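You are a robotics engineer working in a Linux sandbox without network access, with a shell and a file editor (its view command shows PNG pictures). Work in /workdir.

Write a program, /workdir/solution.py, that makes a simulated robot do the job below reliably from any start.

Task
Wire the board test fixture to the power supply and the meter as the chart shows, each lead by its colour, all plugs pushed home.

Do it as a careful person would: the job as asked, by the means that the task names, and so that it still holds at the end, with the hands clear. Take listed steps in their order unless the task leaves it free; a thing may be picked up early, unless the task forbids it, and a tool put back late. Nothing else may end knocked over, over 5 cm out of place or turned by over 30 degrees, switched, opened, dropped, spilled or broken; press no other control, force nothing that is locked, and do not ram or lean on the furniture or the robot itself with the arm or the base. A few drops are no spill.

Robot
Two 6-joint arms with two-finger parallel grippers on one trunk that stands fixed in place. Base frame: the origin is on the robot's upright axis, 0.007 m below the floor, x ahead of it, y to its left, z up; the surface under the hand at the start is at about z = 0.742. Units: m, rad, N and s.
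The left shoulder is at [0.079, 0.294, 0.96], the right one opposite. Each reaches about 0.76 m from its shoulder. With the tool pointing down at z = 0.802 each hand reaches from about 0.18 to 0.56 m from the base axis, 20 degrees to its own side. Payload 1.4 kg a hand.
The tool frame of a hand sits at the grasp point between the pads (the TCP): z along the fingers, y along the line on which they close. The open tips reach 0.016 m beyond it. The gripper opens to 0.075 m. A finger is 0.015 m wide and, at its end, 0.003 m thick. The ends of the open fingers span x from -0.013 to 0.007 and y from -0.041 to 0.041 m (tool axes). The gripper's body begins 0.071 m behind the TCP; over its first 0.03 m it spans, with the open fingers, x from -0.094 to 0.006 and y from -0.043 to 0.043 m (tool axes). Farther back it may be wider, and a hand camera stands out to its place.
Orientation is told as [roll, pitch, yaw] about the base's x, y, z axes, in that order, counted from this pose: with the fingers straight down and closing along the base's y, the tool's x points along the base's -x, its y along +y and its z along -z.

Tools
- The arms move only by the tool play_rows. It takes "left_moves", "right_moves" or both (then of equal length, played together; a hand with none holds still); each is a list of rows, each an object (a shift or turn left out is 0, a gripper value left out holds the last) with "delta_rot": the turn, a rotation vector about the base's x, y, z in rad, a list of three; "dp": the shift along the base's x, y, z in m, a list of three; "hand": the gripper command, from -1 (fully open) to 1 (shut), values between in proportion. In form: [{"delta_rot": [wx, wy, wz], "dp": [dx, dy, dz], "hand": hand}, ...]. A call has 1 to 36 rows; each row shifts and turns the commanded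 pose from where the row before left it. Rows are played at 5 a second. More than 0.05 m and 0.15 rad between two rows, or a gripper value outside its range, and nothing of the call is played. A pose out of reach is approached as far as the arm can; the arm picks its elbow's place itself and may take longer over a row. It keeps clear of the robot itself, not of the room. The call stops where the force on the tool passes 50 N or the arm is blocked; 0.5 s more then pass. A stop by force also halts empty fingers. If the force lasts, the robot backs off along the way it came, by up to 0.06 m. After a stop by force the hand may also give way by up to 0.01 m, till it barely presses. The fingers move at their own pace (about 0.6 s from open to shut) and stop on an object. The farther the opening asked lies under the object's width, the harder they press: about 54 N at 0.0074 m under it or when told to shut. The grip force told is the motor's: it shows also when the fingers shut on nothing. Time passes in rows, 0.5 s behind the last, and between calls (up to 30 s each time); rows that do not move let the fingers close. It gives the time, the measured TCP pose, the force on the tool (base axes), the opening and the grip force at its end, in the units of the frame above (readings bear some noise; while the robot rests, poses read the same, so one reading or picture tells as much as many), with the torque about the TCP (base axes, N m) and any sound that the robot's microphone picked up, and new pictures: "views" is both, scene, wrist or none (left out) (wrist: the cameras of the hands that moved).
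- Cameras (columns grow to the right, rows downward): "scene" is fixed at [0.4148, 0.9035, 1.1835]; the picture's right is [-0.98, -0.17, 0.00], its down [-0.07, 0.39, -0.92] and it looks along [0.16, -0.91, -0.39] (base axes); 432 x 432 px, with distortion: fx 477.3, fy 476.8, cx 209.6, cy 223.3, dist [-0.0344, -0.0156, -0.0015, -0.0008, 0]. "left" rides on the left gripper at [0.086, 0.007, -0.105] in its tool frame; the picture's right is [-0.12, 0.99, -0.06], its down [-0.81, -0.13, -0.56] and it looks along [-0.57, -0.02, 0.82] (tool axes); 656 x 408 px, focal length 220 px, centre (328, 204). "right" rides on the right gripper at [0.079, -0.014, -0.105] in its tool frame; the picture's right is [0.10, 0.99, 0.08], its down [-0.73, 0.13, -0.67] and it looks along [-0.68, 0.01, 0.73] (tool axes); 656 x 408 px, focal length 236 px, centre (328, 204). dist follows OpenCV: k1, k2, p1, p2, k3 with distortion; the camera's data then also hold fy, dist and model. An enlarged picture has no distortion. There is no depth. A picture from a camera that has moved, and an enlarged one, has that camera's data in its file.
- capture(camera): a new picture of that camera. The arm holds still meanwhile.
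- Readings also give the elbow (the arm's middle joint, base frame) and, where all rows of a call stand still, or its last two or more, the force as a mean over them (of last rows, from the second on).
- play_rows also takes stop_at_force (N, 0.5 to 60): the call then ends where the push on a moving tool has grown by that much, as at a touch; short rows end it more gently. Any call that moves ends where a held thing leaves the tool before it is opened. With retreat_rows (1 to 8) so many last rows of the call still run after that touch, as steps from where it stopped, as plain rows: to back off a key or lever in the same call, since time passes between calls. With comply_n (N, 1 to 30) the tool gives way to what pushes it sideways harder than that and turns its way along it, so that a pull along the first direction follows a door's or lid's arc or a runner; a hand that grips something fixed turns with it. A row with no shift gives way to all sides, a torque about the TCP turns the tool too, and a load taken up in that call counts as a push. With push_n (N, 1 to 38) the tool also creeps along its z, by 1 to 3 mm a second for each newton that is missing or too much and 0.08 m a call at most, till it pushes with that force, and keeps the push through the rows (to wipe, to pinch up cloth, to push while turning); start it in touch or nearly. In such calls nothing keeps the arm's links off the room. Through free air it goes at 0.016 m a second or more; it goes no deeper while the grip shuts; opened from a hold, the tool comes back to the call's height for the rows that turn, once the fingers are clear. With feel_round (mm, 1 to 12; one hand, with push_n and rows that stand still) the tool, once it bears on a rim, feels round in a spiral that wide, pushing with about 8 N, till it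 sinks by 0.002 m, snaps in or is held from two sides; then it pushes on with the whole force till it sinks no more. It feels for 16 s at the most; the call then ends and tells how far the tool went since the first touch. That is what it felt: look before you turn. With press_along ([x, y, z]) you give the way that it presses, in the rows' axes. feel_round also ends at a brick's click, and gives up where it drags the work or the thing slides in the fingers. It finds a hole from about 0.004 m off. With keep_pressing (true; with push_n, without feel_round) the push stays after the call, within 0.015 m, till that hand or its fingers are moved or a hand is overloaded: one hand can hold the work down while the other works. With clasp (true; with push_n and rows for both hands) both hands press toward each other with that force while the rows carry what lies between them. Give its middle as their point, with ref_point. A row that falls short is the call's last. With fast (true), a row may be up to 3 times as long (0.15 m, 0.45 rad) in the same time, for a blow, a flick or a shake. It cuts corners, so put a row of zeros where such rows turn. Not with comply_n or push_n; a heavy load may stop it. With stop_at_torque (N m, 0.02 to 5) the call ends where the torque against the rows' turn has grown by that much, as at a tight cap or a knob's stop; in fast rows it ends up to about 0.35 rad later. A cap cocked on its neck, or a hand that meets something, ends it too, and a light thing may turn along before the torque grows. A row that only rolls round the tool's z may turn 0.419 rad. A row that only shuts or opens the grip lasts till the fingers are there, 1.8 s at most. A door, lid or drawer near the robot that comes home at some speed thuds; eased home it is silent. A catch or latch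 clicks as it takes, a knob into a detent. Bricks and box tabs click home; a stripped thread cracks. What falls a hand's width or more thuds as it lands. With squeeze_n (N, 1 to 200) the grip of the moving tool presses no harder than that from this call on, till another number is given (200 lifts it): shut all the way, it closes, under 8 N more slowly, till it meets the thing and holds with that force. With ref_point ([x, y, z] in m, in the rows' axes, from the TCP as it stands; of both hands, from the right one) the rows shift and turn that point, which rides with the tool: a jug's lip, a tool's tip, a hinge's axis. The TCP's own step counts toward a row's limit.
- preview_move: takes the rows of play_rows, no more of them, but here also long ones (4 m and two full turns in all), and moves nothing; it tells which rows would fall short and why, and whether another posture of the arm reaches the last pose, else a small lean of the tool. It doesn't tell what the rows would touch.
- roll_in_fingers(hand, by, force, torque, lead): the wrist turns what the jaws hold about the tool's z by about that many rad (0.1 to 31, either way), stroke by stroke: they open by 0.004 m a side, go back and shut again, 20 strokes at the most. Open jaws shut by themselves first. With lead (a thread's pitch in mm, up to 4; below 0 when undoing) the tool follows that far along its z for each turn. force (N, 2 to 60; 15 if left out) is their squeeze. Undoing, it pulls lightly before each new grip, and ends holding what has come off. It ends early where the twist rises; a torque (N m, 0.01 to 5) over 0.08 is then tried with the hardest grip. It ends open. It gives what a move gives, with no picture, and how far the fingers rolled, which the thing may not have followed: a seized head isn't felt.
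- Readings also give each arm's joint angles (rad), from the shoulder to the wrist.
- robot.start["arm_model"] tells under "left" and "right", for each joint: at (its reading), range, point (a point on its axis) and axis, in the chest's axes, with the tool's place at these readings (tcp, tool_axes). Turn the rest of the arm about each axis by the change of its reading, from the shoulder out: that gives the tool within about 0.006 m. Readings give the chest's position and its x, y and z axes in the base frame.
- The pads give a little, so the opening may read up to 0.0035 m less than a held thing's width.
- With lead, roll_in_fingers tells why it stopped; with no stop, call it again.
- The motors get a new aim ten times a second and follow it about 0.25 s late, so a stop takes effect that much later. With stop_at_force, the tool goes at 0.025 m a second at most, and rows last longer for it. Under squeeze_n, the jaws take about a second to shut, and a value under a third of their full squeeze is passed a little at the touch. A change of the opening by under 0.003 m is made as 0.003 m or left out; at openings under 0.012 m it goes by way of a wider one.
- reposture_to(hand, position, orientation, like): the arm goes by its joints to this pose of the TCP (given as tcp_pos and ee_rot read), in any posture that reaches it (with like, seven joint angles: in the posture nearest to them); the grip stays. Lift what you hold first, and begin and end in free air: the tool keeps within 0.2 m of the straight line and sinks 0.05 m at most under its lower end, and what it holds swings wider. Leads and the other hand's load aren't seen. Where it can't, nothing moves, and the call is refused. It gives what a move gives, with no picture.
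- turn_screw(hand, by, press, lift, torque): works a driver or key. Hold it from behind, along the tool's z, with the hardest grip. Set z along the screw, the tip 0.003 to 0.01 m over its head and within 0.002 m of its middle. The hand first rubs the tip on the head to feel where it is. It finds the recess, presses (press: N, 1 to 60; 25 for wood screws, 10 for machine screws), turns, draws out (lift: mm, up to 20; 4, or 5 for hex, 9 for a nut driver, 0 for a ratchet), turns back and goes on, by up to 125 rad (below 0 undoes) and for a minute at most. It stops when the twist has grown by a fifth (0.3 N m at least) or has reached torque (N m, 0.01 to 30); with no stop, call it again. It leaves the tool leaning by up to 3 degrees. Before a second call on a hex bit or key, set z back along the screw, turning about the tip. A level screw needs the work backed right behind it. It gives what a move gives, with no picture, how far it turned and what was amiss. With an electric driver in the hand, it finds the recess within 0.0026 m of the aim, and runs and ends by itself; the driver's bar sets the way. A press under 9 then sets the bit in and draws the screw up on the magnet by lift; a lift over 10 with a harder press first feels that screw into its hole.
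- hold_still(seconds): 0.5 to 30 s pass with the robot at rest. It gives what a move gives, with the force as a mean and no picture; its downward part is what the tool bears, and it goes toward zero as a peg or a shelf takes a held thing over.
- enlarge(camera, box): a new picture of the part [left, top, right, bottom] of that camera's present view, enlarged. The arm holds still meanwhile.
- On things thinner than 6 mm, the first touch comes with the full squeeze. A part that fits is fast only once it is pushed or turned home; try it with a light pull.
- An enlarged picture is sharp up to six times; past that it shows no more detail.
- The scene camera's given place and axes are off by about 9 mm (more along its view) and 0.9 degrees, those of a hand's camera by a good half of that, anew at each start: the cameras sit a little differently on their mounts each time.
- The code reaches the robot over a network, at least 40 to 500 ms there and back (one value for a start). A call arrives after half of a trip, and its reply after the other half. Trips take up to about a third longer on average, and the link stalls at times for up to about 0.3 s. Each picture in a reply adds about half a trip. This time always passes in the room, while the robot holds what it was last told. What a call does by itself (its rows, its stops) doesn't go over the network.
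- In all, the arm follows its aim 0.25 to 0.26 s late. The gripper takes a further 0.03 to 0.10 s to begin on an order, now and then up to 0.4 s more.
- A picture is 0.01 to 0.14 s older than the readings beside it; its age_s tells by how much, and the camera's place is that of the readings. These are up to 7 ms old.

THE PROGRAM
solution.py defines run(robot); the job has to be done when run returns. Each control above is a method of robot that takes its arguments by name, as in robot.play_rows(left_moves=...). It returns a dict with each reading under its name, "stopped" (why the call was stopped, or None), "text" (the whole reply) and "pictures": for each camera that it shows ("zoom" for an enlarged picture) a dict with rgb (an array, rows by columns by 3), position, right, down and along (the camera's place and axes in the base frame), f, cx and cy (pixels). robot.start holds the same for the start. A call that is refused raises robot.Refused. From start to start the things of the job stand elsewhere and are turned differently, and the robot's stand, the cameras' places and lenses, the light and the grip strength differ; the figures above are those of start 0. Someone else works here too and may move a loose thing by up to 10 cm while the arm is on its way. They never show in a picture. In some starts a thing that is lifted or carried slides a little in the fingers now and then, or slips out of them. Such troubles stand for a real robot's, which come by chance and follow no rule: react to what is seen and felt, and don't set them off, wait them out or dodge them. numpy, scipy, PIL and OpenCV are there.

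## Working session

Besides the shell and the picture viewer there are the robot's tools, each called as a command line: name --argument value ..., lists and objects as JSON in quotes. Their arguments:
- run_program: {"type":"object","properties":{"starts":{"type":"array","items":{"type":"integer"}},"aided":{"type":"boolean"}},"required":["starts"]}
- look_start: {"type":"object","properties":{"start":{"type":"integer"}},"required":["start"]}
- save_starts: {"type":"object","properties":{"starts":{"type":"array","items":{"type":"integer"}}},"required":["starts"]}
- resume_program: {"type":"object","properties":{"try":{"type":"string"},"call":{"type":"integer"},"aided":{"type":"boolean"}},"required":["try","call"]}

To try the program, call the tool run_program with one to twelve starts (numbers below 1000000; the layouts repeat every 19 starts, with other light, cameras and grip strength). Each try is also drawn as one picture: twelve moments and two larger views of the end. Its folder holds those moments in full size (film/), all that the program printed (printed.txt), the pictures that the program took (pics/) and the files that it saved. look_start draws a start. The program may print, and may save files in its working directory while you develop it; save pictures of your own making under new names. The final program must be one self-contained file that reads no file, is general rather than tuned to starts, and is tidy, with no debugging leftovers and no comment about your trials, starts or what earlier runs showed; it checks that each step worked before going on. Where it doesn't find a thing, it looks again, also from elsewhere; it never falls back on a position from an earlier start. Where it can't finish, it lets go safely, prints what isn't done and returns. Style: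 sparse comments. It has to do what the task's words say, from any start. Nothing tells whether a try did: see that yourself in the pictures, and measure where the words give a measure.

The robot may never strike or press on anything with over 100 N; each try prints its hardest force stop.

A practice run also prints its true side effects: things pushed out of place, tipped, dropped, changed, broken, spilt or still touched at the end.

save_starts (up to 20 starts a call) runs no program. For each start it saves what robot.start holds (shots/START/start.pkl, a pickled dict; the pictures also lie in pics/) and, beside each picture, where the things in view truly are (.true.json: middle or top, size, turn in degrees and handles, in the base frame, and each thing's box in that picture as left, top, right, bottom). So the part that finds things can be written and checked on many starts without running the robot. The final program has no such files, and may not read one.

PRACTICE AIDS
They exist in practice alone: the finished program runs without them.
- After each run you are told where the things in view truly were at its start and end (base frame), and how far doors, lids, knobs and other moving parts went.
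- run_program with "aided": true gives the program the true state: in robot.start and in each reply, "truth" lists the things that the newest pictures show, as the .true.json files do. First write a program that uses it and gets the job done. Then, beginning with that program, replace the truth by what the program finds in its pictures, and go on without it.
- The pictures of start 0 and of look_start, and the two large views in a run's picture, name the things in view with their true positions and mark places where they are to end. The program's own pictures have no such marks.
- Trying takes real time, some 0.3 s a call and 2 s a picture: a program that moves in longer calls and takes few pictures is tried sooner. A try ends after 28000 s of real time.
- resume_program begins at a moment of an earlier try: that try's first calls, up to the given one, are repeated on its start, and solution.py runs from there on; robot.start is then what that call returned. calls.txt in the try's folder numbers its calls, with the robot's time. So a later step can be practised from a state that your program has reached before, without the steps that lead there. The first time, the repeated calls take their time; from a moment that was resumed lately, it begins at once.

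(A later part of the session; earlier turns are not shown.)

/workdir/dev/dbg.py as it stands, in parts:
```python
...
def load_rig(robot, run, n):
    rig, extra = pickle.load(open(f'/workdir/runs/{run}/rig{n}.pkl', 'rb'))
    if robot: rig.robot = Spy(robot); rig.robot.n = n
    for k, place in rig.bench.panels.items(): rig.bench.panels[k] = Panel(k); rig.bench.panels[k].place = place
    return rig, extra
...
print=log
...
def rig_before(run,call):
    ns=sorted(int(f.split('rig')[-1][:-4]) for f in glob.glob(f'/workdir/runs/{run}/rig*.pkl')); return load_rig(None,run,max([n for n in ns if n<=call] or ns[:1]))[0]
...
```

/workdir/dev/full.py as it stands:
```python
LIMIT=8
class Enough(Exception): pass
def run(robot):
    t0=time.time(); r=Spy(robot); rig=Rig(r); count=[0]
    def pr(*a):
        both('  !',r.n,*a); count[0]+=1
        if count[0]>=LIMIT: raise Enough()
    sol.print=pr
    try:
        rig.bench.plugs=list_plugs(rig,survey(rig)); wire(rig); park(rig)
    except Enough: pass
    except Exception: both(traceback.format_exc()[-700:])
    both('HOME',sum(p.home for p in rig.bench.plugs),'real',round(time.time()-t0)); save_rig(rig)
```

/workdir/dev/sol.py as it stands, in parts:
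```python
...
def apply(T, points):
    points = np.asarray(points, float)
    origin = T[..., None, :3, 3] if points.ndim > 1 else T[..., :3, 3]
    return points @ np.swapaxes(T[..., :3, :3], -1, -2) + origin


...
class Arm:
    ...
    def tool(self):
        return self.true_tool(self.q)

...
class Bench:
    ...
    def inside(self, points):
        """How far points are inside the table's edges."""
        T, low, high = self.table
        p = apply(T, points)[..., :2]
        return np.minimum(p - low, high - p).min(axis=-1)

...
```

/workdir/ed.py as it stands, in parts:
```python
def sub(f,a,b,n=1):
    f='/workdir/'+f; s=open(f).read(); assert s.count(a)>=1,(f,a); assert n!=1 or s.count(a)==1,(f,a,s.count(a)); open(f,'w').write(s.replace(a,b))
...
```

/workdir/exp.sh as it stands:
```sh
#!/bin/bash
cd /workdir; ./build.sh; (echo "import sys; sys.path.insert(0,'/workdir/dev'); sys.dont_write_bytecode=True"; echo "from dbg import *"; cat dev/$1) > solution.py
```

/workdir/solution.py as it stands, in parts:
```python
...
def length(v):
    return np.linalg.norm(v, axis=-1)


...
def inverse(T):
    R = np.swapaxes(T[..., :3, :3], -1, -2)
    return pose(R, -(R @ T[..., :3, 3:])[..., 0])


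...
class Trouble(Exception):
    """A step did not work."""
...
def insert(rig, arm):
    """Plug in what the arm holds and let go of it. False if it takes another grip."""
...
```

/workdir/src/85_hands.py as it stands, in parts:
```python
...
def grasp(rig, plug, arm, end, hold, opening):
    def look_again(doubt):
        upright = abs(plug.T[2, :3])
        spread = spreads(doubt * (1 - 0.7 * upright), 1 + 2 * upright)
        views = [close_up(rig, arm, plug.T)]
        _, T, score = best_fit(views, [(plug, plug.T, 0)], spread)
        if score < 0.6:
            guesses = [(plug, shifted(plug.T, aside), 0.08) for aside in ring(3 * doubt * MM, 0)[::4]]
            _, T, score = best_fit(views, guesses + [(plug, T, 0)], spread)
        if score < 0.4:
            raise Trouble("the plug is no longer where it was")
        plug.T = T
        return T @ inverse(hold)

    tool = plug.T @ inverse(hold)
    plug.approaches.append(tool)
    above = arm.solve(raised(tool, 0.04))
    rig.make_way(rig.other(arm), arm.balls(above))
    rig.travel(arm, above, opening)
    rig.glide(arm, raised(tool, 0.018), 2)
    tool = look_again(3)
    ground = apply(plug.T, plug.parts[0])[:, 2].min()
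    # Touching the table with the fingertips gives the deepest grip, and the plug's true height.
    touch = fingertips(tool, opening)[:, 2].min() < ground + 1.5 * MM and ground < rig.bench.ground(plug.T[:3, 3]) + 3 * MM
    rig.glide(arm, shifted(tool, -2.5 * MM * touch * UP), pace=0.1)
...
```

```bash
cd /workdir; cat > /tmp/p.py <<'E'
import sys; sys.path.insert(0,'/workdir')
from ed import *
sub('src/85_hands.py','''        if score < 0.4:
            raise Trouble("the plug is no longer where it was")
        plug.T = T
        return T @ inverse(hold)
''','''        if score > 0.4:
            plug.T = T
        elif not insistent:
            raise Trouble("the plug is not to be seen where it was")
        return plug.T @ inverse(hold)
''')
sub('src/85_hands.py','''    plug.approaches.append(tool)
''','''    # A plug that has been found in the same place again is just hidden from this camera.
    insistent = any(length((tool - earlier)[:3, 3]) < 0.025 for earlier in plug.approaches)
    plug.approaches.append(tool)
''')
E
cat ed.py; python3 /tmp/p.py; ./exp.sh full.py; cat solution.py | head -5; sed -n 1,80p dev/dbg.py
```

```text
def sub(f,a,b,n=1):
    f='/workdir/'+f; s=open(f).read(); assert s.count(a)>=1,(f,a); assert n!=1 or s.count(a)==1,(f,a,s.count(a)); open(f,'w').write(s.replace(a,b))
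def cut(f,a,b,new):
    """replace from the start of a up to the start of b (None: end)"""
    f='/workdir/'+f; s=open(f).read(); i=s.index(a); j=len(s) if b is None else s.index(b,i+1); open(f,'w').write(s[:i]+new+s[j:])
import sys; sys.path.insert(0,'/workdir/dev'); sys.dont_write_bytecode=True
from dbg import *
LIMIT=8
class Enough(Exception): pass
def run(robot):
from sol import *
import pickle, time
np.set_printoptions(precision=4, suppress=True, linewidth=200)
class Spy:
    def __init__(s, robot):
        s.r = robot; s.start = robot.start; s.Refused = robot.Refused; s.n = 0; s.truth = robot.start.get('truth'); s.all = {}; s.t = robot.start.get('t', 0); s.c = time.process_time()
    def __getattr__(s, name):
        def f(**k):
            t0 = time.time(); c0 = time.process_time(); s.n += 1; r = getattr(s.r, name)(**k)
            st = [f.name for f in traceback.extract_stack()[:-1] if f.name not in ('run', 'wire', 'work_on', 'call', 'play', 'look', '<module>', 'main', 'plug_in', 'pick_up', 'insert')][-3:]
            lag = ''
            if name == 'play_rows':
                fr = sys._getframe(2).f_locals
                if 'aims' in fr:
                    a = fr['arm']; R = Rotation.from_euler('xyz', r[a.side + '_ee_rot']).as_matrix() @ DOWN
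                    lag = f"{a.side[0]}{'*' if a.plug else ''} {len(fr['rows'])} " + str(np.int32(np.nan_to_num(a.joints(fr['aims'][fr['first'] + len(fr['rows'])]) - a.joints(pose(R, r[a.side + '_tcp_pos']))) * 1e3))
            TIMES.write(f"{s.n} {name} cpu {c0 - s.c:.1f} real {time.time() - t0:.1f} sim {r.get('t', s.t) - s.t:.1f} {'>'.join(st)} {lag}\n"); TIMES.flush(); s.t = r.get('t', s.t); s.c = time.process_time()
            if r.get('truth'):
                s.truth = r['truth']
                for t in s.truth: s.all[(t['name'], tuple(np.round(t['centre'], 2)))] = t
            x = [l for l in r['text'].split('\n') if not l.startswith(('t:', 'left_', 'right_', 'chest', 'head', 'taken', 'left joints', 'right joints')) and 'times; it has' not in l and 'stops so far' not in l]
            if x: print('   #', s.n, x)
            return r
        return f
def thing(T, name, i=0): return [t for t in T if name in t['name']][i]
def tool_at(p, yaw=0, tilt=0, lean=0): return pose(rz(yaw * DEG) @ ry(-tilt * DEG) @ rx(lean * DEG) @ DOWN, p)
def save_rig(rig, extra=None):
    r = rig.robot; rig.robot = None; sg = rig.bench.sightings; rig.bench.sightings = []; P = rig.bench.panels
    rig.bench.panels = {n: p.place for n, p in P.items()}
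    reply, rig.reply = rig.reply, {k: v for k, v in rig.reply.items() if k != 'pictures'}
    for a in rig.arms: a.lens.smooth = a.lens.rgb = None
    pickle.dump((rig, extra), open(f'rig{r.n}.pkl', 'wb')); rig.robot = r; rig.bench.sightings = sg; rig.bench.panels = P; print('saved at', r.n)
def load_rig(robot, run, n):
    rig, extra = pickle.load(open(f'/workdir/runs/{run}/rig{n}.pkl', 'rb'))
    if robot: rig.robot = Spy(robot); rig.robot.n = n
    for k, place in rig.bench.panels.items(): rig.bench.panels[k] = Panel(k); rig.bench.panels[k].place = place
    return rig, extra
def truth_map(rig, T):
    A = np.array([thing(T, n)['centre'][:2] for n in CASES]); B = np.array([rig.bench.panels[n].place[:2] for n in CASES])
    a = (A - A.mean(0)) @ [1, 1j]; b = (B - B.mean(0)) @ [1, 1j]; R = rz(np.angle((b * a.conj()).sum()))
    return pose(R, np.r_[B.mean(0), rig.bench.z] - R @ np.r_[A.mean(0), thing(T, 'fixture')['foot_top_z'][0]])
def plug_truth(rig, a, name):
    rig.robot.capture(camera=a.side)
    t = min([t for t in rig.robot.truth if name in t['name']], key=lambda t: np.linalg.norm(apply(rig.W, t['centre']) - a.tool[:3, 3]))
    print('  n', rig.robot.n, 'plug', t['centre'], 'in tool', (apply(inverse(a.tool) @ rig.W, t['centre']) * 1000).round(1), 'yaw', t['yaw'], 'tilt', t['tilt'], 'tool tilt', round(np.arccos(-a.tool[2, 2]) / DEG, 1), 'w', a.opening, 'F', a.force, rig.reply[a.side + '_grip_force'])
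    return t
def strip(v):
    import copy; v = copy.copy(v); v.side = v.arm.side; v.tool = v.arm.true_tool(v.q); v.arm = None; v.grey = v.smooth = None; return v
def unstrip(v): v.smooth = blur(np.float32(v.rgb), .7); v.grey = v.rgb.max(axis=2).astype(np.float32); return v
def tri(pairs):
    A = np.zeros((3, 3)); b = np.zeros(3)
    for v, uv in pairs:
        d = v.rays(uv); M = np.eye(3) - np.outer(d, d); A += M; b += M @ v.T[:3, 3]
    return np.linalg.solve(A, b)
def show(name, ims, cols=1):
    H = max(i.shape[0] for i in ims); W = max(i.shape[1] for i in ims)
    ims = [np.dstack([i] * 3) if i.ndim == 2 else i for i in ims]
    ims = [np.pad(np.clip(i, 0, 255).astype(np.uint8), ((0, H - i.shape[0]), (0, W - i.shape[1]), (0, 0))) for i in ims]
    while len(ims) % cols: ims.append(ims[0] * 0)
    cv2.imwrite(f'/workdir/v/{name}.png', np.vstack([np.hstack(ims[i:i + cols]) for i in range(0, len(ims), cols)])[..., ::-1])
import glob
def datas():
    for f in sorted(glob.glob('/workdir/runs/*/data.pkl')): yield f.split('/')[-2], pickle.load(open(f, 'rb'))
def rig_of(run): return load_rig(None, run, int(glob.glob(f'/workdir/runs/{run}/rig*.pkl')[0].split('rig')[-1][:-4]))[0]
def overlay(v, plug, T, size=300, out=300, T0=None):
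    k = out / size; c = v.project(apply(T, [0, 0, -.008])); im = cv2.resize(cv2.getRectSubPix(v.rgb, (size, size), tuple(np.clip(c,0,v.size-1))), (out, out), interpolation=cv2.INTER_CUBIC if k > 1 else cv2.INTER_AREA); c=np.clip(c,0,v.size-1)
    for TT, col in ((T0, (0, 0, 255)), (T, (0, 255, 0))):
        if TT is None: continue
        for u in np.int32(np.round((v.project(apply(TT, plug.outline(v, TT)[0])) - c) * k + (out - 1) / 2)):
            if 0 <= u.min() and u.max() < out: im[u[1], u[0]] = col
    return im
def lying(p, h): return pose(rz(h) @ ry(np.pi / 2), p) @ pose(p=(0, 0, .012))
WIRING={'red':[('supply','PLUS'),('fixture','PLUS')],'black':[('supply','MINUS'),('fixture','MINUS')],'white':[('supply','USB'),('fixture','CHARGE')],'yellow':[('meter','VOLTS'),('fixture','PROBE')]}
def mkplugs(rig):
    out=[]
    for c,ss in WIRING.items():
        a,b=[Plug(c,s,rig.bench.scale) for s in ss]; a.mate,b.mate=b,a; out+=[a,b]
    return out
def hs(h): return f'a{np.arctan2(h[0,2],h[2,2])/DEG:.0f} r{np.arctan2(h[1,0],h[1,1])/DEG:.0f} p{(h[:3,3]*1e3).round(1)}'
import sol
```

run_program --starts '[43,45,46,47]'

```text
start 43: the program ran to its end; ended at 1603 s after 757 calls; force stops 1, the hardest at 50 N; side effects: tr supply tipped; tr supply was pushed out of place; tr red lead a is still touched; tr red lead is still touched; picture: runs/036_start43/film.png
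truly, at the start (base frame, m): red test lead middle [0.537, 0.452, 0.73]; red plug middle [0.444, 0.412, 0.733], turned 50.0 degrees; red plug middle [0.393, 0.448, 0.733], turned 103.0 degrees; black test lead middle [0.523, 0.316, 0.73]; black plug middle [0.394, 0.293, 0.733], turned 81.0 degrees; black plug middle [0.392, 0.347, 0.733], turned 80.0 degrees; white test lead middle [0.352, -0.337, 0.73]; white plug middle [0.217, -0.291, 0.732], turned 54.0 degrees; white plug middle [0.31, -0.208, 0.732], turned 58.0 degrees; yellow test lead middle [0.59, -0.233, 0.73]; yellow plug middle [0.494, -0.32, 0.733], turned 129.0 degrees; yellow plug middle [0.455, -0.239, 0.733], turned 137.0 degrees; bench power supply middle [0.351, 0.189, 0.755], turned -95.0 degrees; bench meter middle [0.335, -0.142, 0.751], turned -94.0 degrees; board test fixture middle [0.321, 0.009, 0.746], turned -92.0 degrees; wiring chart middle [0.603, 0.047, 0.869], turned -98.0 degrees
truly, at the end (base frame, m): red test lead middle [0.19, 0.227, 0.801]; red plug middle [0.231, 0.184, 0.894], turned 104.0 degrees; red plug middle [0.238, 0.392, 0.733], turned 112.0 degrees; black test lead middle [0.297, 0.121, 0.816]; black plug middle [0.268, 0.181, 0.875], turned 101.0 degrees; white test lead middle [0.169, -0.062, 0.703]; white plug middle [0.117, -0.077, 0.505], turned 20.0 degrees; yellow test lead middle [0.251, -0.17, 0.793]; yellow plug middle [0.219, -0.183, 0.784], turned -139.0 degrees; bench power supply middle [0.245, 0.186, 0.823], turned -1.0 degrees; board test fixture middle [0.321, 0.009, 0.746], turned -92.0 degrees; wiring chart middle [0.604, 0.046, 0.869], turned -99.0 degrees; bench meter middle [0.272, -0.181, 0.751], turned -64.0 degrees
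@46 t108 w>fCHARGE
@114 t252 w>sUSB
  ! 129 white lead to supply USB: the plug is not to be seen where it was
@129 t292 w>sUSB
  ! 166 white lead to supply USB: the plug is not to be seen where it was
@166 t397 w>sUSB
  ! 208 white lead to supply USB: the plug is not to be seen where it was
@208 t523 w>sUSB
  ! 253 white lead to supply USB: could not find the plug
@253 t622 y>mVOLTS
@329 t764 y>mVOLTS
@358 t814 y>mVOLTS
  ! 382 yellow lead to meter VOLTS: the right arm was stopped
@382 t860 y>mVOLTS
@412 t918 y>fPROBE
@486 t1064 b>sMINUS
@549 t1189 b>fMINUS
@599 t1283 r>sPLUS
@670 t1427 r>fPLUS
  ! 692 red lead to fixture PLUS: the plug is not to be seen where it was
@692 t1476 r>fPLUS
  ! 729 red lead to fixture PLUS: could not find the plug
@729 t1542 r>fPLUS
  ! 757 red lead to fixture PLUS: the plug has slipped out of the fingers
HOME 5 real 2781

start 45: the program ran to its end; ended at 1283 s after 607 calls; force stops 0; side effects: none; picture: runs/036_start45/film.png
truly, at the start (base frame, m): red test lead middle [0.377, 0.402, 0.731]; red plug middle [0.303, 0.292, 0.734], turned 111.0 degrees; red plug middle [0.25, 0.351, 0.734], turned 142.0 degrees; black test lead middle [0.582, 0.421, 0.731]; black plug middle [0.469, 0.334, 0.734], turned 102.0 degrees; black plug middle [0.485, 0.38, 0.734], turned 152.0 degrees; white test lead middle [0.578, -0.331, 0.731]; white plug middle [0.432, -0.347, 0.733], turned 86.0 degrees; white plug middle [0.48, -0.25, 0.733], turned 65.0 degrees; yellow test lead middle [0.563, -0.371, 0.733]; yellow plug middle [0.472, -0.406, 0.734], turned 72.0 degrees; yellow plug middle [0.424, -0.372, 0.734], turned 50.0 degrees; bench meter middle [0.377, -0.167, 0.752], turned -102.0 degrees; board test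 fixture middle [0.373, 0.007, 0.747], turned -94.0 degrees; bench power supply middle [0.432, 0.206, 0.756], turned -95.0 degrees; wiring chart middle [0.675, 0.027, 0.866], turned -103.0 degrees
truly, at the end (base frame, m): red test lead middle [0.347, 0.146, 0.783]; red plug middle [0.348, 0.07, 0.771], turned 25.0 degrees; red plug middle [0.389, 0.251, 0.791], turned -17.0 degrees; black test lead middle [0.355, 0.146, 0.788]; black plug middle [0.385, 0.21, 0.791], turned -16.0 degrees; black plug middle [0.345, 0.029, 0.771], turned 48.0 degrees; white test lead middle [0.321, 0.123, 0.776]; white plug middle [0.382, 0.169, 0.793], turned 177.0 degrees; white plug middle [0.343, -0.012, 0.775], turned 179.0 degrees; yellow test lead middle [0.356, -0.107, 0.794]; yellow plug middle [0.334, -0.134, 0.783], turned -145.0 degrees; yellow plug middle [0.341, -0.052, 0.771], turned 117.0 degrees; bench meter middle [0.377, -0.167, 0.752], turned -102.0 degrees; board test fixture middle [0.373, 0.007, 0.747], turned -94.0 degrees; bench power supply middle [0.432, 0.206, 0.756], turned -95.0 degrees; wiring chart middle [0.675, 0.027, 0.866], turned -103.0 degrees
@47 t112 w>fCHARGE
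@103 t248 w>sUSB
@185 t418 r>sPLUS
@248 t539 r>fPLUS
@304 t650 b>sMINUS
@374 t794 b>fMINUS
@428 t910 y>mVOLTS
@522 t1107 y>fPROBE
HOME 8 real 2838

start 46: the program ran to its end; ended at 1370 s after 602 calls; force stops 0; side effects: none; picture: runs/036_start46/film.png
truly, at the start (base frame, m): red test lead middle [0.454, 0.36, 0.737]; red plug middle [0.334, 0.277, 0.737], turned 96.0 degrees; red plug middle [0.337, 0.354, 0.737], turned 119.0 degrees; black test lead middle [0.544, 0.418, 0.735]; black plug middle [0.466, 0.401, 0.738], turned 118.0 degrees; black plug middle [0.391, 0.42, 0.737], turned 82.0 degrees; white test lead middle [0.599, -0.336, 0.734]; white plug middle [0.472, -0.323, 0.736], turned 93.0 degrees; white plug middle [0.484, -0.283, 0.736], turned 79.0 degrees; yellow test lead middle [0.629, -0.381, 0.737]; yellow plug middle [0.483, -0.368, 0.737], turned 93.0 degrees; yellow plug middle [0.529, -0.401, 0.737], turned 90.0 degrees; board test fixture middle [0.489, 0.013, 0.75], turned -72.0 degrees; bench meter middle [0.546, -0.149, 0.755], turned -85.0 degrees; bench power supply middle [0.5, 0.201, 0.759], turned -79.0 degrees
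truly, at the end (base frame, m): red test lead middle [0.429, 0.19, 0.788]; red plug middle [0.448, 0.232, 0.792], turned -10.0 degrees; red plug middle [0.444, 0.062, 0.773], turned -56.0 degrees; black test lead middle [0.482, 0.146, 0.81]; black plug middle [0.456, 0.023, 0.774], turned -153.0 degrees; black plug middle [0.455, 0.192, 0.793], turned 167.0 degrees; white test lead middle [0.43, 0.079, 0.779]; white plug middle [0.463, 0.153, 0.795], turned 9.0 degrees; white plug middle [0.469, -0.015, 0.777], turned -165.0 degrees; yellow test lead middle [0.421, -0.068, 0.79]; yellow plug middle [0.48, -0.053, 0.773], turned 108.0 degrees; yellow plug middle [0.497, -0.132, 0.785], turned 12.0 degrees; board test fixture middle [0.489, 0.013, 0.75], turned -73.0 degrees; bench meter middle [0.546, -0.149, 0.755], turned -85.0 degrees; bench power supply middle [0.5, 0.201, 0.759], turned -79.0 degrees
@47 t130 w>fCHARGE
@98 t261 w>sUSB
@152 t374 r>sPLUS
@215 t510 r>fPLUS
  ! 230 red lead to fixture PLUS: the fingers did not close on the plug
@230 t546 r>fPLUS
@287 t668 b>sMINUS
@361 t831 b>fMINUS
@418 t960 y>mVOLTS
@489 t1117 y>fPROBE
HOME 8 real 3073

start 47: the program ran to its end; ended at 2399 s after 1131 calls; force stops 0; side effects: tr supply was pushed out of place; tr fixture was pushed out of place; tr fixture hangs over the edge; picture: runs/036_start47/film.png
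truly, at the start (base frame, m): red test lead middle [0.519, 0.383, 0.742]; red plug middle [0.394, 0.343, 0.745], turned 95.0 degrees; red plug middle [0.39, 0.385, 0.745], turned 117.0 degrees; black test lead middle [0.51, 0.293, 0.743]; black plug middle [0.43, 0.195, 0.745], turned 138.0 degrees; black plug middle [0.407, 0.218, 0.745], turned 118.0 degrees; white test lead middle [0.686, -0.307, 0.742]; white plug middle [0.544, -0.296, 0.744], turned 84.0 degrees; white plug middle [0.584, -0.282, 0.743], turned 104.0 degrees; yellow test lead middle [0.454, -0.364, 0.742]; yellow plug middle [0.327, -0.361, 0.745], turned 96.0 degrees; yellow plug middle [0.327, -0.329, 0.745], turned 90.0 degrees; bench power supply middle [0.558, 0.178, 0.766], turned -104.0 degrees; board test fixture middle [0.494, -0.018, 0.757], turned -92.0 degrees; bench meter middle [0.574, -0.181, 0.762], turned -96.0 degrees
truly, at the end (base frame, m): red test lead middle [0.427, 0.101, 0.794]; red plug middle [0.386, 0.205, 0.783], turned -78.0 degrees; red plug middle [0.434, 0.009, 0.8], turned 74.0 degrees; black test lead middle [0.317, 0.063, 0.713]; black plug middle [0.306, 0.066, 0.542], turned -62.0 degrees; black plug middle [0.398, 0.027, 0.803], turned -98.0 degrees; white test lead middle [0.299, 0.058, 0.669]; white plug middle [0.362, 0.046, 0.803], turned 63.0 degrees; white plug middle [0.275, 0.068, 0.446], turned -64.0 degrees; yellow test lead middle [0.435, -0.14, 0.763]; yellow plug middle [0.26, -0.184, 0.672], turned 159.0 degrees; yellow plug middle [0.569, -0.086, 0.792], turned 108.0 degrees; bench power supply middle [0.378, -0.014, 0.766], turned 153.0 degrees; bench meter middle [0.603, -0.126, 0.762], turned -114.0 degrees; wiring chart middle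 [0.797, -0.037, 0.864], turned -82.0 degrees; board test fixture middle [0.327, 0.175, 0.757], turned -178.0 degrees
@47 t116 w>fCHARGE
@126 t293 w>sUSB
@182 t406 b>sMINUS
@249 t539 b>fMINUS
@313 t666 y>mVOLTS
@385 t818 y>fPROBE
  ! 423 yellow lead to fixture PROBE: could not find the plug
@423 t902 y>fPROBE
  ! 465 yellow lead to fixture PROBE: could not find the plug
@465 t993 y>fPROBE
  ! 510 yellow lead to fixture PROBE: could not find the plug
@510 t1096 y>fPROBE
  ! 635 yellow lead to fixture PROBE: the other hand can't take the plug
@635 t1359 r>sPLUS
  ! 657 red lead to supply PLUS: the other hand can't take the plug
@657 t1409 r>sPLUS
  ! 677 red lead to supply PLUS: the fingers did not close on the plug
@677 t1450 r>sPLUS
  ! 756 red lead to supply PLUS: could not line the plug up
@756 t1594 r>sPLUS
@881 t1840 r>fPLUS
@951 t1985 r>fPLUS
@980 t2040 r>fPLUS
@1007 t2092 r>fPLUS
@1066 t2204 w>fCHARGE
  ! 1131 white lead to fixture CHARGE: the plug is not to be seen where it was
HOME 3 real 5065
```

View /workdir/runs/036_start43/film.png

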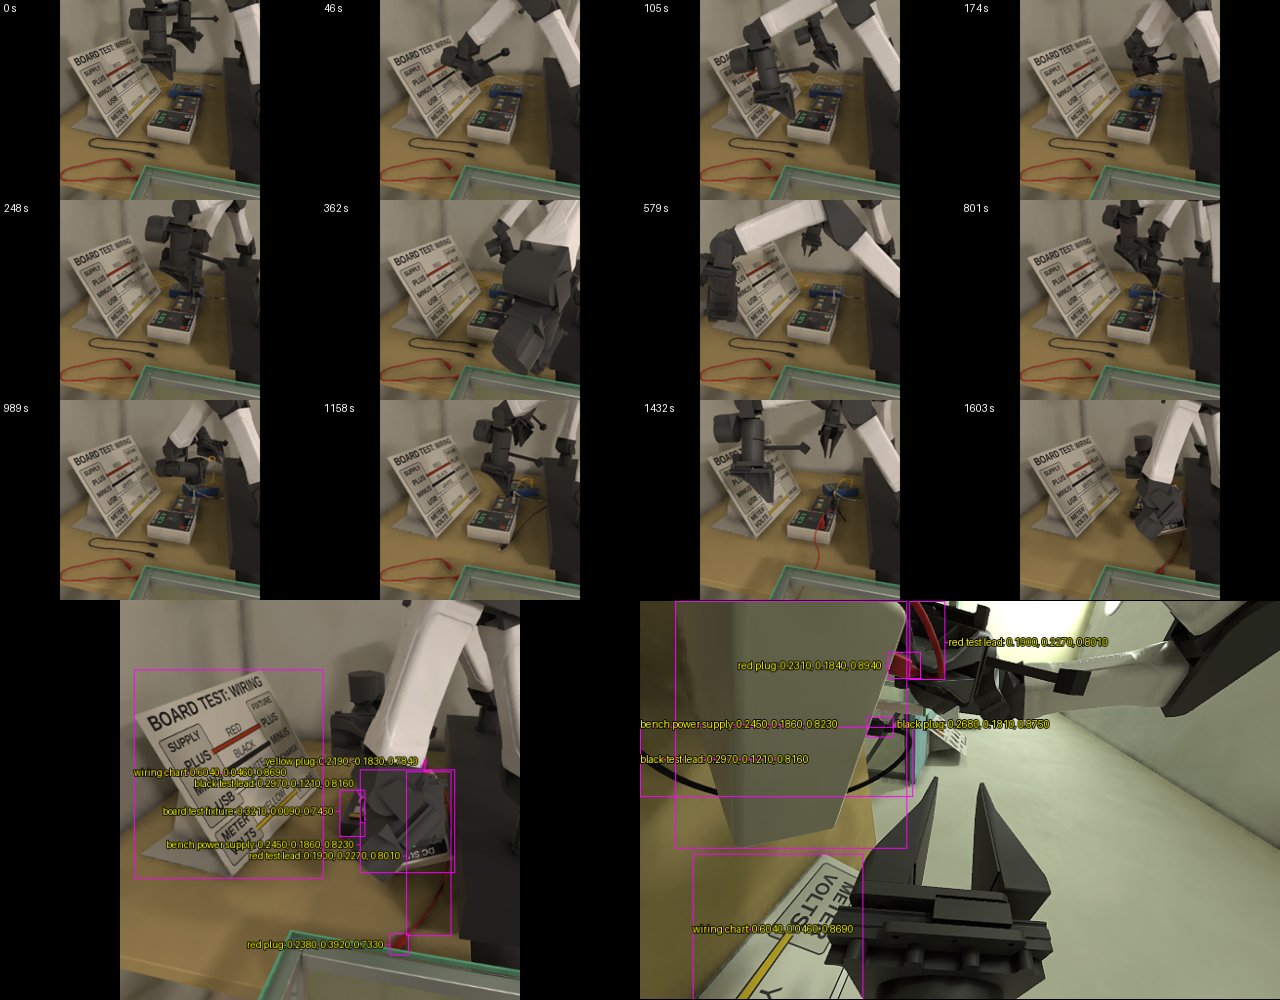

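View /workdir/runs/036_start47/film.png

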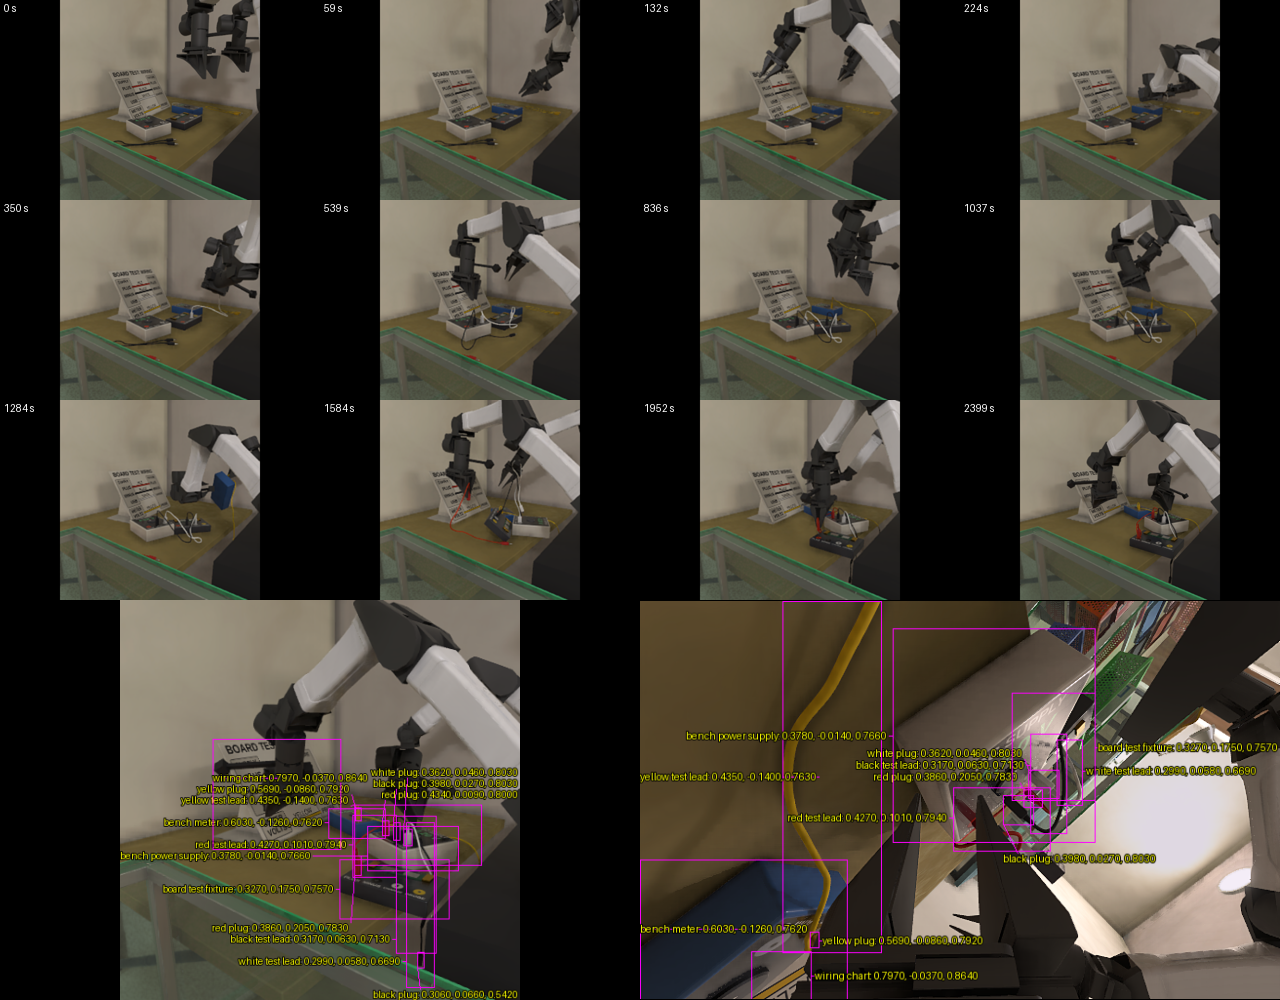

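```bash
cd /workdir; cat lg.py pics.py; ./lg.py 036_start43 46-253 | cut -c1-170 | head -120
```

```text
#!/usr/bin/env python3
# lg.py run [n]: the lines before each trouble
import sys,re
L=[re.sub(r' +',' ',l.rstrip()).replace('[ ','[').replace(' ]',']').replace(' best','') for l in open(f'/workdir/runs/{sys.argv[1]}/log.txt') if not l.startswith('saved')]
a=sys.argv[2] if len(sys.argv)>2 else '5'
if '-' in a:
    lo,hi=map(int,a.split('-')); on=False
    for l in L:
        m=re.match(r' ?@(\d+)',l)
        if m: on=lo<=int(m[1])<hi
        if on and not (len(sys.argv)>3 and ' q [' in l): print(l[:130])
else:
    n=int(a); last=0
    for i,l in enumerate(L):
        if l.startswith(' !'): print('\n'.join(x[:130] for x in L[max(last,i-n):i+1])); last=i+1
#!/usr/bin/env python3
# pics.py run from to [cols scale step]
import sys,glob,cv2,numpy as np
run=sys.argv[1]; rng=[tuple(map(int,x.split('-'))) for x in sys.argv[2].split(',')]; cols=int(sys.argv[3]) if len(sys.argv)>3 else 4; sc=float(sys.argv[4]) if len(sys.argv)>4 else .5
calls=[l.split() for l in open(f'/workdir/runs/{run}/calls.txt') if l[:1].isdigit()]
pc=[int(c[0]) for c in calls if c[3] in('enlarge','capture')]
fs=sorted([f for f in glob.glob(f'/workdir/runs/{run}/pics/*.png') if '/000_' not in f],key=lambda f:int(f.split('/')[-1].split('_')[0]))
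pc=pc[-len(fs):]; fs=fs[-len(pc):]
ims=[]
for c,f in zip(pc,fs):
    if any(r[0]<=c<=r[-1] for r in rng):
        im=cv2.resize(cv2.imread(f)[::-1,::-1],None,fx=sc,fy=sc,interpolation=cv2.INTER_AREA); im=np.uint8((im/255.)**.7*255); cv2.putText(im,str(c),(4,14),0,.5,(0,255,255)); ims.append(im)
H=max(i.shape[0] for i in ims);W=max(i.shape[1] for i in ims)
ims=[cv2.copyMakeBorder(i,0,H-i.shape[0],0,W-i.shape[1],0) for i in ims]
while len(ims)%cols: ims.append(ims[0]*0)
cv2.imwrite('/workdir/v/a.png',np.vstack([np.hstack(ims[i:i+cols]) for i in range(0,len(ims),cols)])); print(len(ims))
@46 t108 w>fCHARGE
 0 white d [1.8 -1.9 -0.] [4.2 -0.7 3.3] q [0.94 0.52 0.6]
 1 white d [-0.9 -0.7 -0.1] [-0.2 1.2 -0.] q [0.91 0.63 0.54]
 2 white d [1. 1.1 4.7] [-2.3 -1.9 -2.6] q [0.94 0.8 0.87]
 3 white d [-1.1 -0.3 -1.4] [0.1 1.2 0.2] q [0.77 0.77 0.54]
 4 white d [-0.4 1. -0.3] [0. 0.6 0.4] q [0.93 0.85 0.89]
 5 white d [-0.2 0. 0.3] [0.1 0.7 0.1] q [0.93 0.83 0.89]
 grip 11.2
 6 white d [-1. -0.1 0.9] [0.4 0.6 0.1] q [0.86 0.77 0.86]
 @67 right rear a86 r0 p[20.5 -0.1 15.3] w 0.0112 cover 14.4
 7 white d [1.1 -0.4 0.6] [0. 0.1 0.5] q [0.8 0.78 0.74]
 8 white d [-2.3 0. -0.9] [-0.4 -1.7 0.9] q [0.85 0. 0.]
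 9 white d [0. -0.6 -0.3] [0.2 0.4 0.4] q [0.83 0. 0.]
 take 6.6
 10 white d [-0.2 -0.5 -0.1] [0. 0.2 0.] q [0.73 0. 0.]
 11 white d [-0.2 -0.5 -0.1] [-0. 0.2 -0.1] q [0.73 0. 0.]
 12 white d [-0. 0. -0.] [0.1 0. 0.] q [0.73 0. 0.]
 @80 left front a135 r-90 p[1.5 0.2 9.2] w 0.0066 cover 9.4
 13 white d [0.3 1.3 -0.1] [1.7 -0.3 -0.1] q [0.68 0. 0.]
 14 white d [0.5 1.3 0.1] [1.5 -0.6 -0.1] q [0.73 0. 0.]
 15 white d [-0.1 0. -0.1] [-0.1 0. -0.] q [0.74 0. 0.]
 16 white d [0.7 -0.9 1.1] [-1.5 0.4 0.3] q [0.91 0.69 0.]
 17 white d [0.6 -0.2 0.4] [-0.2 0.2 -0.2] q [0.86 0.75 0.]
 take 11.4
 18 white d [1.1 -0. -1.1] [0.2 -1.8 -0.3] q [0.81 0.8 0.84]
 @94 right rear a4 r-0 p[2.4 0.1 29.9] w 0.0114 cover 13.6
 19 white d [0.9 0.1 -1.3] [-0.3 -0. 0.2] q [0.7 0.18 0.57]
 socket [0.4 0.] right 4.4
 socket [-2.5 -0.7] left 3.1
 20 white d [0.3 -0.5 0.1] [0.7 0.9 -0.3] q [0.76 0.37 0.7]
 21 white d [0. -0. -0.] [0. 0. -0.] q [0.87 0. 0.66]
 socket [-0.6 -0.2] right 3.9
 22 white d [0. 0. -0.1] [-0.8 0.1 0.1] q [0.6 0.36 0.62]
 hover [0.3 0.1 -1.8] [0.0007 0.0008 -0.0011]
 7 [0.4 0.5 1.5] [1.2 1.5 6.5]
 12 [0.5 0.9 3.6] [-0.3 0.2 9.1]
 # 111 ['heard: snap']
 17 [0.9 1.4 7.7] [-1. -0.8 12.]
@114 t252 w>sUSB
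 23 white d [2.3 -2.2 -0.8] [-3. -3.8 -15.2] q [0.47 0.42 0.4]
 24 white d [0. -0.8 2.1] [0.4 -0.5 0.8] q [0.47 0.55 0.39]
 25 white d [-1. 1.1 1.] [1.2 0.6 1.] q [0.46 0.33 0.31]
 26 white d [2. -2.3 2.5] [-2.5 0.2 28.1] q [0.53 0.28 0.59]
 27 white d [0.1 -0.7 1.3] [0.2 -0.1 0.2] q [0.55 0.19 0.57]
 28 white d [-2.6 -1.7 -0.3] [1. -0.1 0.3] q [0.51 0.32 0.1]
 29 white d [-0.1 -0.1 -0.] [0.1 -0. -0.8] q [0.51 0.32 0.1]
 30 white d [-0.7 -0.8 -0.1] [0.5 0.4 0.7] q [0.46 0.45 0.02]
 31 white d [-0. 0. 0.] [-0. 0.2 -0.5] q [0.45 0.45 0.03]
 ! 129 white lead to supply USB: the plug is not to be seen where it was
@129 t292 w>sUSB
 32 white d [-1. 1.2 -3.7] [1. -9.5 -30.] q [0.8 0.01 0.05]
 33 white d [6.1 -4.5 1.] [18.4 23.9 -21.8] q [0.81 0.03 0.3]
 34 white d [-0.9 0.5 2.9] [-0.5 1.4 -0.9] q [0.69 0. 0.]
 35 white d [-0.2 2.3 -3.2] [12. 5.3 -2.3] q [0.45 0.07 0.44]
 36 white d [0.6 -0.1 -0.] [-2.7 -7.8 13.9] q [0.45 0.07 0.44]
 37 white d [-0.6 2. 4.6] [11.9 5.5 -1.2] q [0.45 0.06 0.44]
 38 white d [-1.8 3.3 2.2] [-11.3 -8.8 10.2] q [0.38 0.27 0.39]
 39 white d [0.7 0.8 0.8] [3.3 1.8 23.2] q [0.45 0.41 0.33]
 40 white d [0.1 0.6 -1.2] [-3.6 1.3 -11.7] q [0.46 0.38 0.34]
 41 white d [-0. -8.2 -0.3] [-10.2 1.9 -6.6] q [0.34 0.15 0.01]
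 42 white d [-1.9 -0.5 0.1] [5.6 0. 13.1] q [0.54 0.76 0.32]
 43 white d [-0.8 1.1 -1.2] [-0.2 -0.6 0.3] q [0.56 0.77 0.31]
 44 white d [-0.1 0.1 0.3] [0.1 -0.1 0.] q [0.3 0.31 0.37]
 45 white d [-0.5 -2.4 4.2] [-0.3 -0.5 2.6] q [0.37 0.77 0.17]
 46 white d [1.7 -0.2 0.4] [1.2 0.7 -0.2] q [0.33 0.69 0.17]
 47 white d [-0.6 0.1 0.6] [0.4 -0.6 1.1] q [0.28 0.3 0.28]
 48 white d [-1.2 1. 3.] [-2.4 -1.2 -1.5] q [0.29 0.61 0.29]
 49 white d [-0.2 0.4 -0.3] [-1.2 -1. -0.4] q [0.3 0.53 0.29]
 50 white d [2.1 -0. -1.8] [1.4 8.2 -15.5] q [0.62 0.31 0.31]
 51 white d [1.2 2.7 -3.7] [1.1 -0.2 -0.6] q [0.67 0.3 0.32]
 52 white d [-0.6 -3.4 -0.1] [8.2 -3.1 -3.6] q [0.56 0.24 0.18]
 53 white d [-0.3 -0.8 -0.1] [0.4 -0.2 0.1] q [0.56 0.2 0.18]
 54 white d [-0.3 -0.4 -2.4] [0.2 -0.3 -0.] q [0.59 0.19 0.13]
 55 white d [0.5 -3.4 -1.6] [-2.8 0.6 -2.7] q [0.68 0.27 0.29]
 56 white d [-0.8 -3.6 -1.9] [0.3 -0.1 0.4] q [0.74 0.23 0.28]
 57 white d [-0.7 -1.9 -1.1] [0.7 -0.3 0.2] q [0.74 0.23 0.28]
 58 white d [-0.2 1.4 -0.2] [2.3 0.5 -0.1] q [0.23 0. 0.05]
 59 white d [2.4 -5.1 -4.6] [1.5 -0.4 -0.] q [0.41 0.47 0.26]
 ! 166 white lead to supply USB: the plug is not to be seen where it was
@166 t397 w>sUSB
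 60 white d [0.7 -0. 0.9] [1.7 -5.9 -2.5] q [0.33 0.39 0.36]
 61 white d [1.7 -0.1 0.3] [7.1 0.4 6.4] q [0.45 0.09 0.35]
 62 white d [0.5 -0.7 0.5] [6.6 7.4 -14.5] q [0.8 0.09 0.05]
 63 white d [0.6 -1.4 1.2] [5.1 2.3 0.] q [0.81 0.09 0.05]
 64 white d [0.4 -0.5 -0.7] [0.4 5.6 -5.9] q [0.82 0.02 0.1]
 65 white d [0.4 -1.5 -0.] [3.3 1. 0.2] q [0.81 0.02 0.14]
 66 white d [1.3 2.8 -4.7] [-14.8 -3.5 3.1] q [0.33 0.03 0.07]
 67 white d [0.5 10. -3.7] [0. 1.4 -3.2] q [0.4 0.02 0.42]
 68 white d [1.1 -0.1 -0.] [0.1 2.3 -1.1] q [0.4 0.02 0.42]
 69 white d [0.4 0.4 -3.2] [-2.3 5.4 -9.4] q [0.4 0.2 0.12]
 70 white d [0.4 0.1 -1.4] [-3.2 5.7 -3.] q [0.42 0.29 0.31]
 71 white d [-2. 0.5 -3.6] [-6.5 -5.7 1.8] q [0.49 0.38 0.2]
 72 white d [0.1 -1.3 -1.1] [-4.4 -0.8 0.5] q [0.51 0.38 0.21]
 73 white d [-0.6 2. 1.1] [18.1 -2.4 -0.4] q [0.51 0.2 0.24]
 74 white d [0.1 11.5 -3.3] [-16.9 -2.2 4.8] q [0.45 0.21 0.27]
 75 white d [-0.4 1.1 -0.8] [-0.5 -0.5 -0.6] q [0.45 0.21 0.24]
 76 white d [0.3 -1.1 -0.8] [9. -12. -6.3] q [0.42 0.38 0.22]
 77 white d [0.1 5.9 -1.3] [3.4 -1.6 6.2] q [0.48 0.37 0.13]
 78 white d [0.3 0. 0.6] [-1.9 -5. 9.] q [0.39 0.29 0.14]
 79 white d [1. 0.1 -3.9] [0.2 -4.7 -4.2] q [0.51 0.47 0.22]
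 80 white d [-0. 1.3 -4.] [-3.1 0.7 0.5] q [0.61 0.43 0.38]
 81 white d [0.5 -6.2 0.3] [8.6 -1. 0.9] q [0.5 0.4 0.25]
 82 white d [0. 3. -0.5] [5.7 -0.1 -0.3] q [0.44 0.39 0.19]
 83 white d [0.2 0.7 -0.2] [-0.3 0.1 0.1] q [0.43 0.39 0.2]
 84 white d [1.4 -3.3 -1.4] [-7.9 5.5 -10.] q [0.8 0.08 0.06]
 85 white d [1. -3.4 -1.5] [7.2 3.4 -3.2] q [0.58 0.46 0.33]
 86 white d [0.2 -1.1 -1.2] [0.9 -0.3 -0.5] q [0.58 0.45 0.27]
 87 white d [0.5 -0.5 0.7] [0. 1.3 1.] q [0.6 0. 0.02]
 88 white d [0. 0.1 0.3] [0.3 0.1 -0.1] q [0.62 0. 0.02]
 89 white d [0.4 0. -0.2] [-0.5 -0.8 0.6] q [0.55 0. 0.01]
 90 white d [0. -0.1 -0.2] [-0.5 -0.2 0.4] q [0.55 0. 0.01]
 ! 208 white lead to supply USB: the plug is not to be seen where it was
@208 t523 w>sUSB
 91 white d [-1.9 -0.1 -0.4] [4.5 -13. 10.4] q [0.42 0.04 0.09]
 92 white d [6.7 2.8 0.5] [10.5 -1.5 -3.7] q [0.26 0.44 0.4]
 93 white d [-1.2 2.5 2.2] [-11.9 2.4 15.1] q [0.35 0.03 0.44]
 94 white d [-0.7 1. 1.3] [0.1 -4.6 -10.2] q [0.76 0.01 0.08]
 95 white d [-1.9 5.7 0.3] [-14.7 5.8 -12.1] q [0.78 0.01 0.22]
 96 white d [-0.2 0.5 -1.8] [0.5 3. 0.6] q [0.77 0.01 0.2]
 97 white d [-0.5 0.5 2.3] [-5.5 5.2 10.3] q [0.8 0.01 0.13]
```

```bash
cd /workdir; sed -n 80,200p dev/dbg.py | cut -c1-260
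```

```text
import sol
LOG=[]
def hook(name, plug, views, T0, T, shown):
    d=gap(pose(), inverse(T0)@T); print(f'  {len(LOG)} {name} {plug.colour} d',(d[:3]*1e3).round(1),(d[3:]/DEG).round(1),'q',shown.round(2))
    LOG.append((name,plug.colour,plug.socket,[strip(v) for v in views],T0,T,shown)); pickle.dump(LOG[-1],open(f'fit{len(LOG)-1:03d}.pkl','wb'))
sol.HOOK=hook
def fits(run,sel=None,cols=6,out=210,scale=1.0):
    ims=[]
    try: scale=rig_of(run).bench.scale
    except Exception: pass
    for f in sorted(glob.glob(f'/workdir/runs/{run}/fit*.pkl')):
        if sel is not None and int(f[-7:-4]) not in sel: continue
        name,c,s,vs,T0,T,q=pickle.load(open(f,'rb')); pl=Plug(c,s,scale)
        for v in vs:
            unstrip(v); im=overlay(v,pl,T,int(min(400,.075*v.f/length(v.eye-T[:3,3]))),out)[::-1,::-1].copy(); cv2.putText(im,f'{f[-7:-4]} {name} {v.side[0]}',(2,12),0,.4,(255,255,0)); ims.append(im)
    show('a',ims,cols)
def true_plug(rig,p,pick=0):
    T=list(rig.robot.all.values()) or rig.T0; W=rig.W
    c=[t for t in rig.T0 if t['name']==p.colour+' plug' and (p.kind=='banana' or (t['size'][0]>.0142)==(p.kind=='USB'))]
    t=sorted(c,key=lambda t:t['centre'][1])[pick]; return lying(apply(W,t['centre']),(t['yaw']+90)*DEG)@pose(rz(np.pi))

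import builtins, sys, traceback
VERB=open('log.txt','w') if '/runs/' in __import__('os').getcwd() or not __import__('os').getcwd().startswith('/workdir') else sys.stdout
TIMES=open('times.txt' if VERB is not sys.stdout else '/dev/null','w')
def log(*a): builtins.print(*a,file=VERB,flush=True)
def both(*a): builtins.print(*a); log(*a)
print=log
def say(a,p,*r): log('   ',a,(np.array(p)*1e3).round(1),*r)
def stage(rig,x):
    if isinstance(x,Plug): both(f'@{rig.robot.n} t{rig.reply["t"]:.0f} {x.colour[0]}>{x.socket[0][0]}{x.socket[1]}')
    else: log(f' @{rig.robot.n}',x.side,x.end,hs(x.hold),'w',x.opening,'cover',round(cover_of(x)*1e3,1))
    save_rig(rig)
sol.say,sol.stage,sol.print=say,stage,both
import json
def picmap(run):
    calls=[l.split() for l in open(f'/workdir/runs/{run}/calls.txt') if l[:1].isdigit()]
    pc=[int(c[0]) for c in calls if c[3] in('enlarge','capture')]
    fs=sorted([f for f in glob.glob(f'/workdir/runs/{run}/pics/*.png') if '/000_' not in f],key=lambda f:int(f.split('/')[-1].split('_')[0]))
    return dict(zip(pc[-len(fs):],fs[-len(pc):]))
def rig_before(run,call):
    ns=sorted(int(f.split('rig')[-1][:-4]) for f in glob.glob(f'/workdir/runs/{run}/rig*.pkl')); return load_rig(None,run,max([n for n in ns if n<=call] or ns[:1]))[0]
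def view_of(run,call,rig=None,side=None):
    rig=rig or rig_before(run,call)
    f=picmap(run)[call]; d=json.load(open(f[:-4]+'.json')); d['rgb']=cv2.imread(f)[...,::-1].copy(); v=View(d)
    side=side or ('left' if 'left' in f else 'right' if 'right' in f else None)
    arms=[a for a in rig.arms if a.side==side] or sorted(rig.arms,key=lambda a:(a.ease(a.joints(v.read@inverse(a.mount)))<0,not a.plug))
    a=v.arm=arms[0]; v.q=a.joints(v.read@inverse(a.mount)); v.T=a.true_camera(v.q); v.balls=a.balls(v.q,fine=True); return v
def closest(rig,a,q,n=3):
    B=a.balls(q,.026); out=[]
    for name,blk in rig.space.blocks.items():
        s=Space(0); s.blocks={name:blk}; d=s.distance(B[:,:3])-B[:,3]; i=np.argmin(d); out.append((round(d[i]*1e3),str(name),int(i)-len(B)*int(i>=len(B)-11),B[i].round(3).tolist()))
    return sorted(out)[:n]
def draw_balls(v,B,col=(0,255,0)):
    im=v.rgb.copy()
    for b in B:
        z=(b[:3]-v.eye)@v.T[:3,2]
        if z>.03: cv2.circle(im,np.int32(v.project(b[:3])),int(b[3]*v.f/z),col,1)
    return im
```

```bash
cd /workdir; ./pics.py 036_start43 44-128 6 .33; cd dev; python3 - <<'E'
from dbg import *
for run,n in (('036_start43',114),('036_start47',385)):
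    rig=rig_before(run,n); b=rig.bench
    T,lo,hi=b.table; W=inverse(T)
    print(run,b.z,[apply(W,[x,y,0])[:2] for x in (lo[0],hi[0]) for y in (lo[1],hi[1])], {k:p.place for k,p in b.panels.items()})
    for p in b.plugs: print(p, p.T[:3,3], b.inside(p.T[:3,3]))
for run,ns in (('036_start43',(67,80,94)),('036_start47',range(313,385))):
    for n in ns:
        try: rig=load_rig(None,run,n)[0]
        except Exception: continue
        for a in rig.arms:
            if a.plug: T=a.tool@a.hold; print(run,n,a.side,a.end,T[:3,3],T[:3,2],rig.bench.inside(T[:3,3]))
E
```

```text
30
036_start43 0.7287868278400854 [array([0.159 , 0.5115]), array([0.7083, 0.4835]), array([ 0.1081, -0.4872]), array([ 0.6574, -0.5152])] {'supply': array([ 0.3509,  0.1839, -1.6623]), 'fixture': array([ 0.3184,  0.0048, -1.6172]), 'meter': array([ 0.3325, -0.1468, -1.6459])}
white lead to fixture CHARGE [ 0.2895 -0.0139  0.7588] 0.15709574336295057
white lead to supply USB [ 0.2018 -0.2865  0.7347] 0.08332245602496255
yellow lead to meter VOLTS [ 0.4477 -0.2489  0.7336] 0.22300706735871262
yellow lead to fixture PROBE [ 0.4477 -0.2489  0.7336] 0.22300706735871262
black lead to supply MINUS [0.3841 0.2903 0.7337] 0.20948187997571882
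black lead to fixture MINUS [0.3841 0.2903 0.7337] 0.20948187997571882
red lead to supply PLUS [0.3826 0.4413 0.7337] 0.05878024521393427
red lead to fixture PLUS [0.3826 0.4413 0.7337] 0.05878024521393427
036_start47 0.7388349941461058 [array([0.3001, 0.4859]), array([0.904 , 0.4733]), array([ 0.2793, -0.5099]), array([ 0.8832, -0.5225])] {'supply': array([ 0.5592,  0.1816, -1.7996]), 'fixture': array([ 0.4428,  0.0362, -2.2689]), 'meter': array([ 0.5773, -0.1772, -1.6692])}
white lead to fixture CHARGE [0.4086 0.0388 0.7688] 0.11776078365434711
white lead to supply USB [0.5054 0.1531 0.7879] 0.21219042145042355
black lead to supply MINUS [0.5145 0.192  0.7879] 0.22043358999236995
black lead to fixture MINUS [0.4342 0.0694 0.7688] 0.14278716068590724
yellow lead to meter VOLTS [ 0.5318 -0.1506  0.7802] 0.24487495910639057
yellow lead to fixture PROBE [ 0.3204 -0.3263  0.7437] 0.037194866740942745
red lead to supply PLUS [0.381  0.3842 0.7437] 0.08294499630569713
red lead to fixture PLUS [0.381  0.3842 0.7437] 0.08294499630569713
036_start43 67 right rear [ 0.2911 -0.2059  0.7799] [-0.8518  0.523   0.0296] 0.16847878519075904
036_start43 80 left front [ 0.2879 -0.1846  0.835 ] [-0.5475  0.5781  0.605 ] 0.16418482730338047
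036_start43 94 right rear [ 0.276  -0.1705  0.853 ] [-0.1683  0.9183 -0.3584] 0.15154914641192985
036_start47 329 right rear [ 0.3199 -0.3252  0.7877] [-0.9987  0.0454 -0.0218] 0.03676568457865714
036_start47 342 left front [ 0.3562 -0.2898  0.8385] [-0.5569  0.8304  0.019 ] 0.07227861549933845
036_start47 358 right rear [ 0.3771 -0.1876  0.8937] [ 0.3428  0.9394 -0.0091] 0.09104979175173139
```

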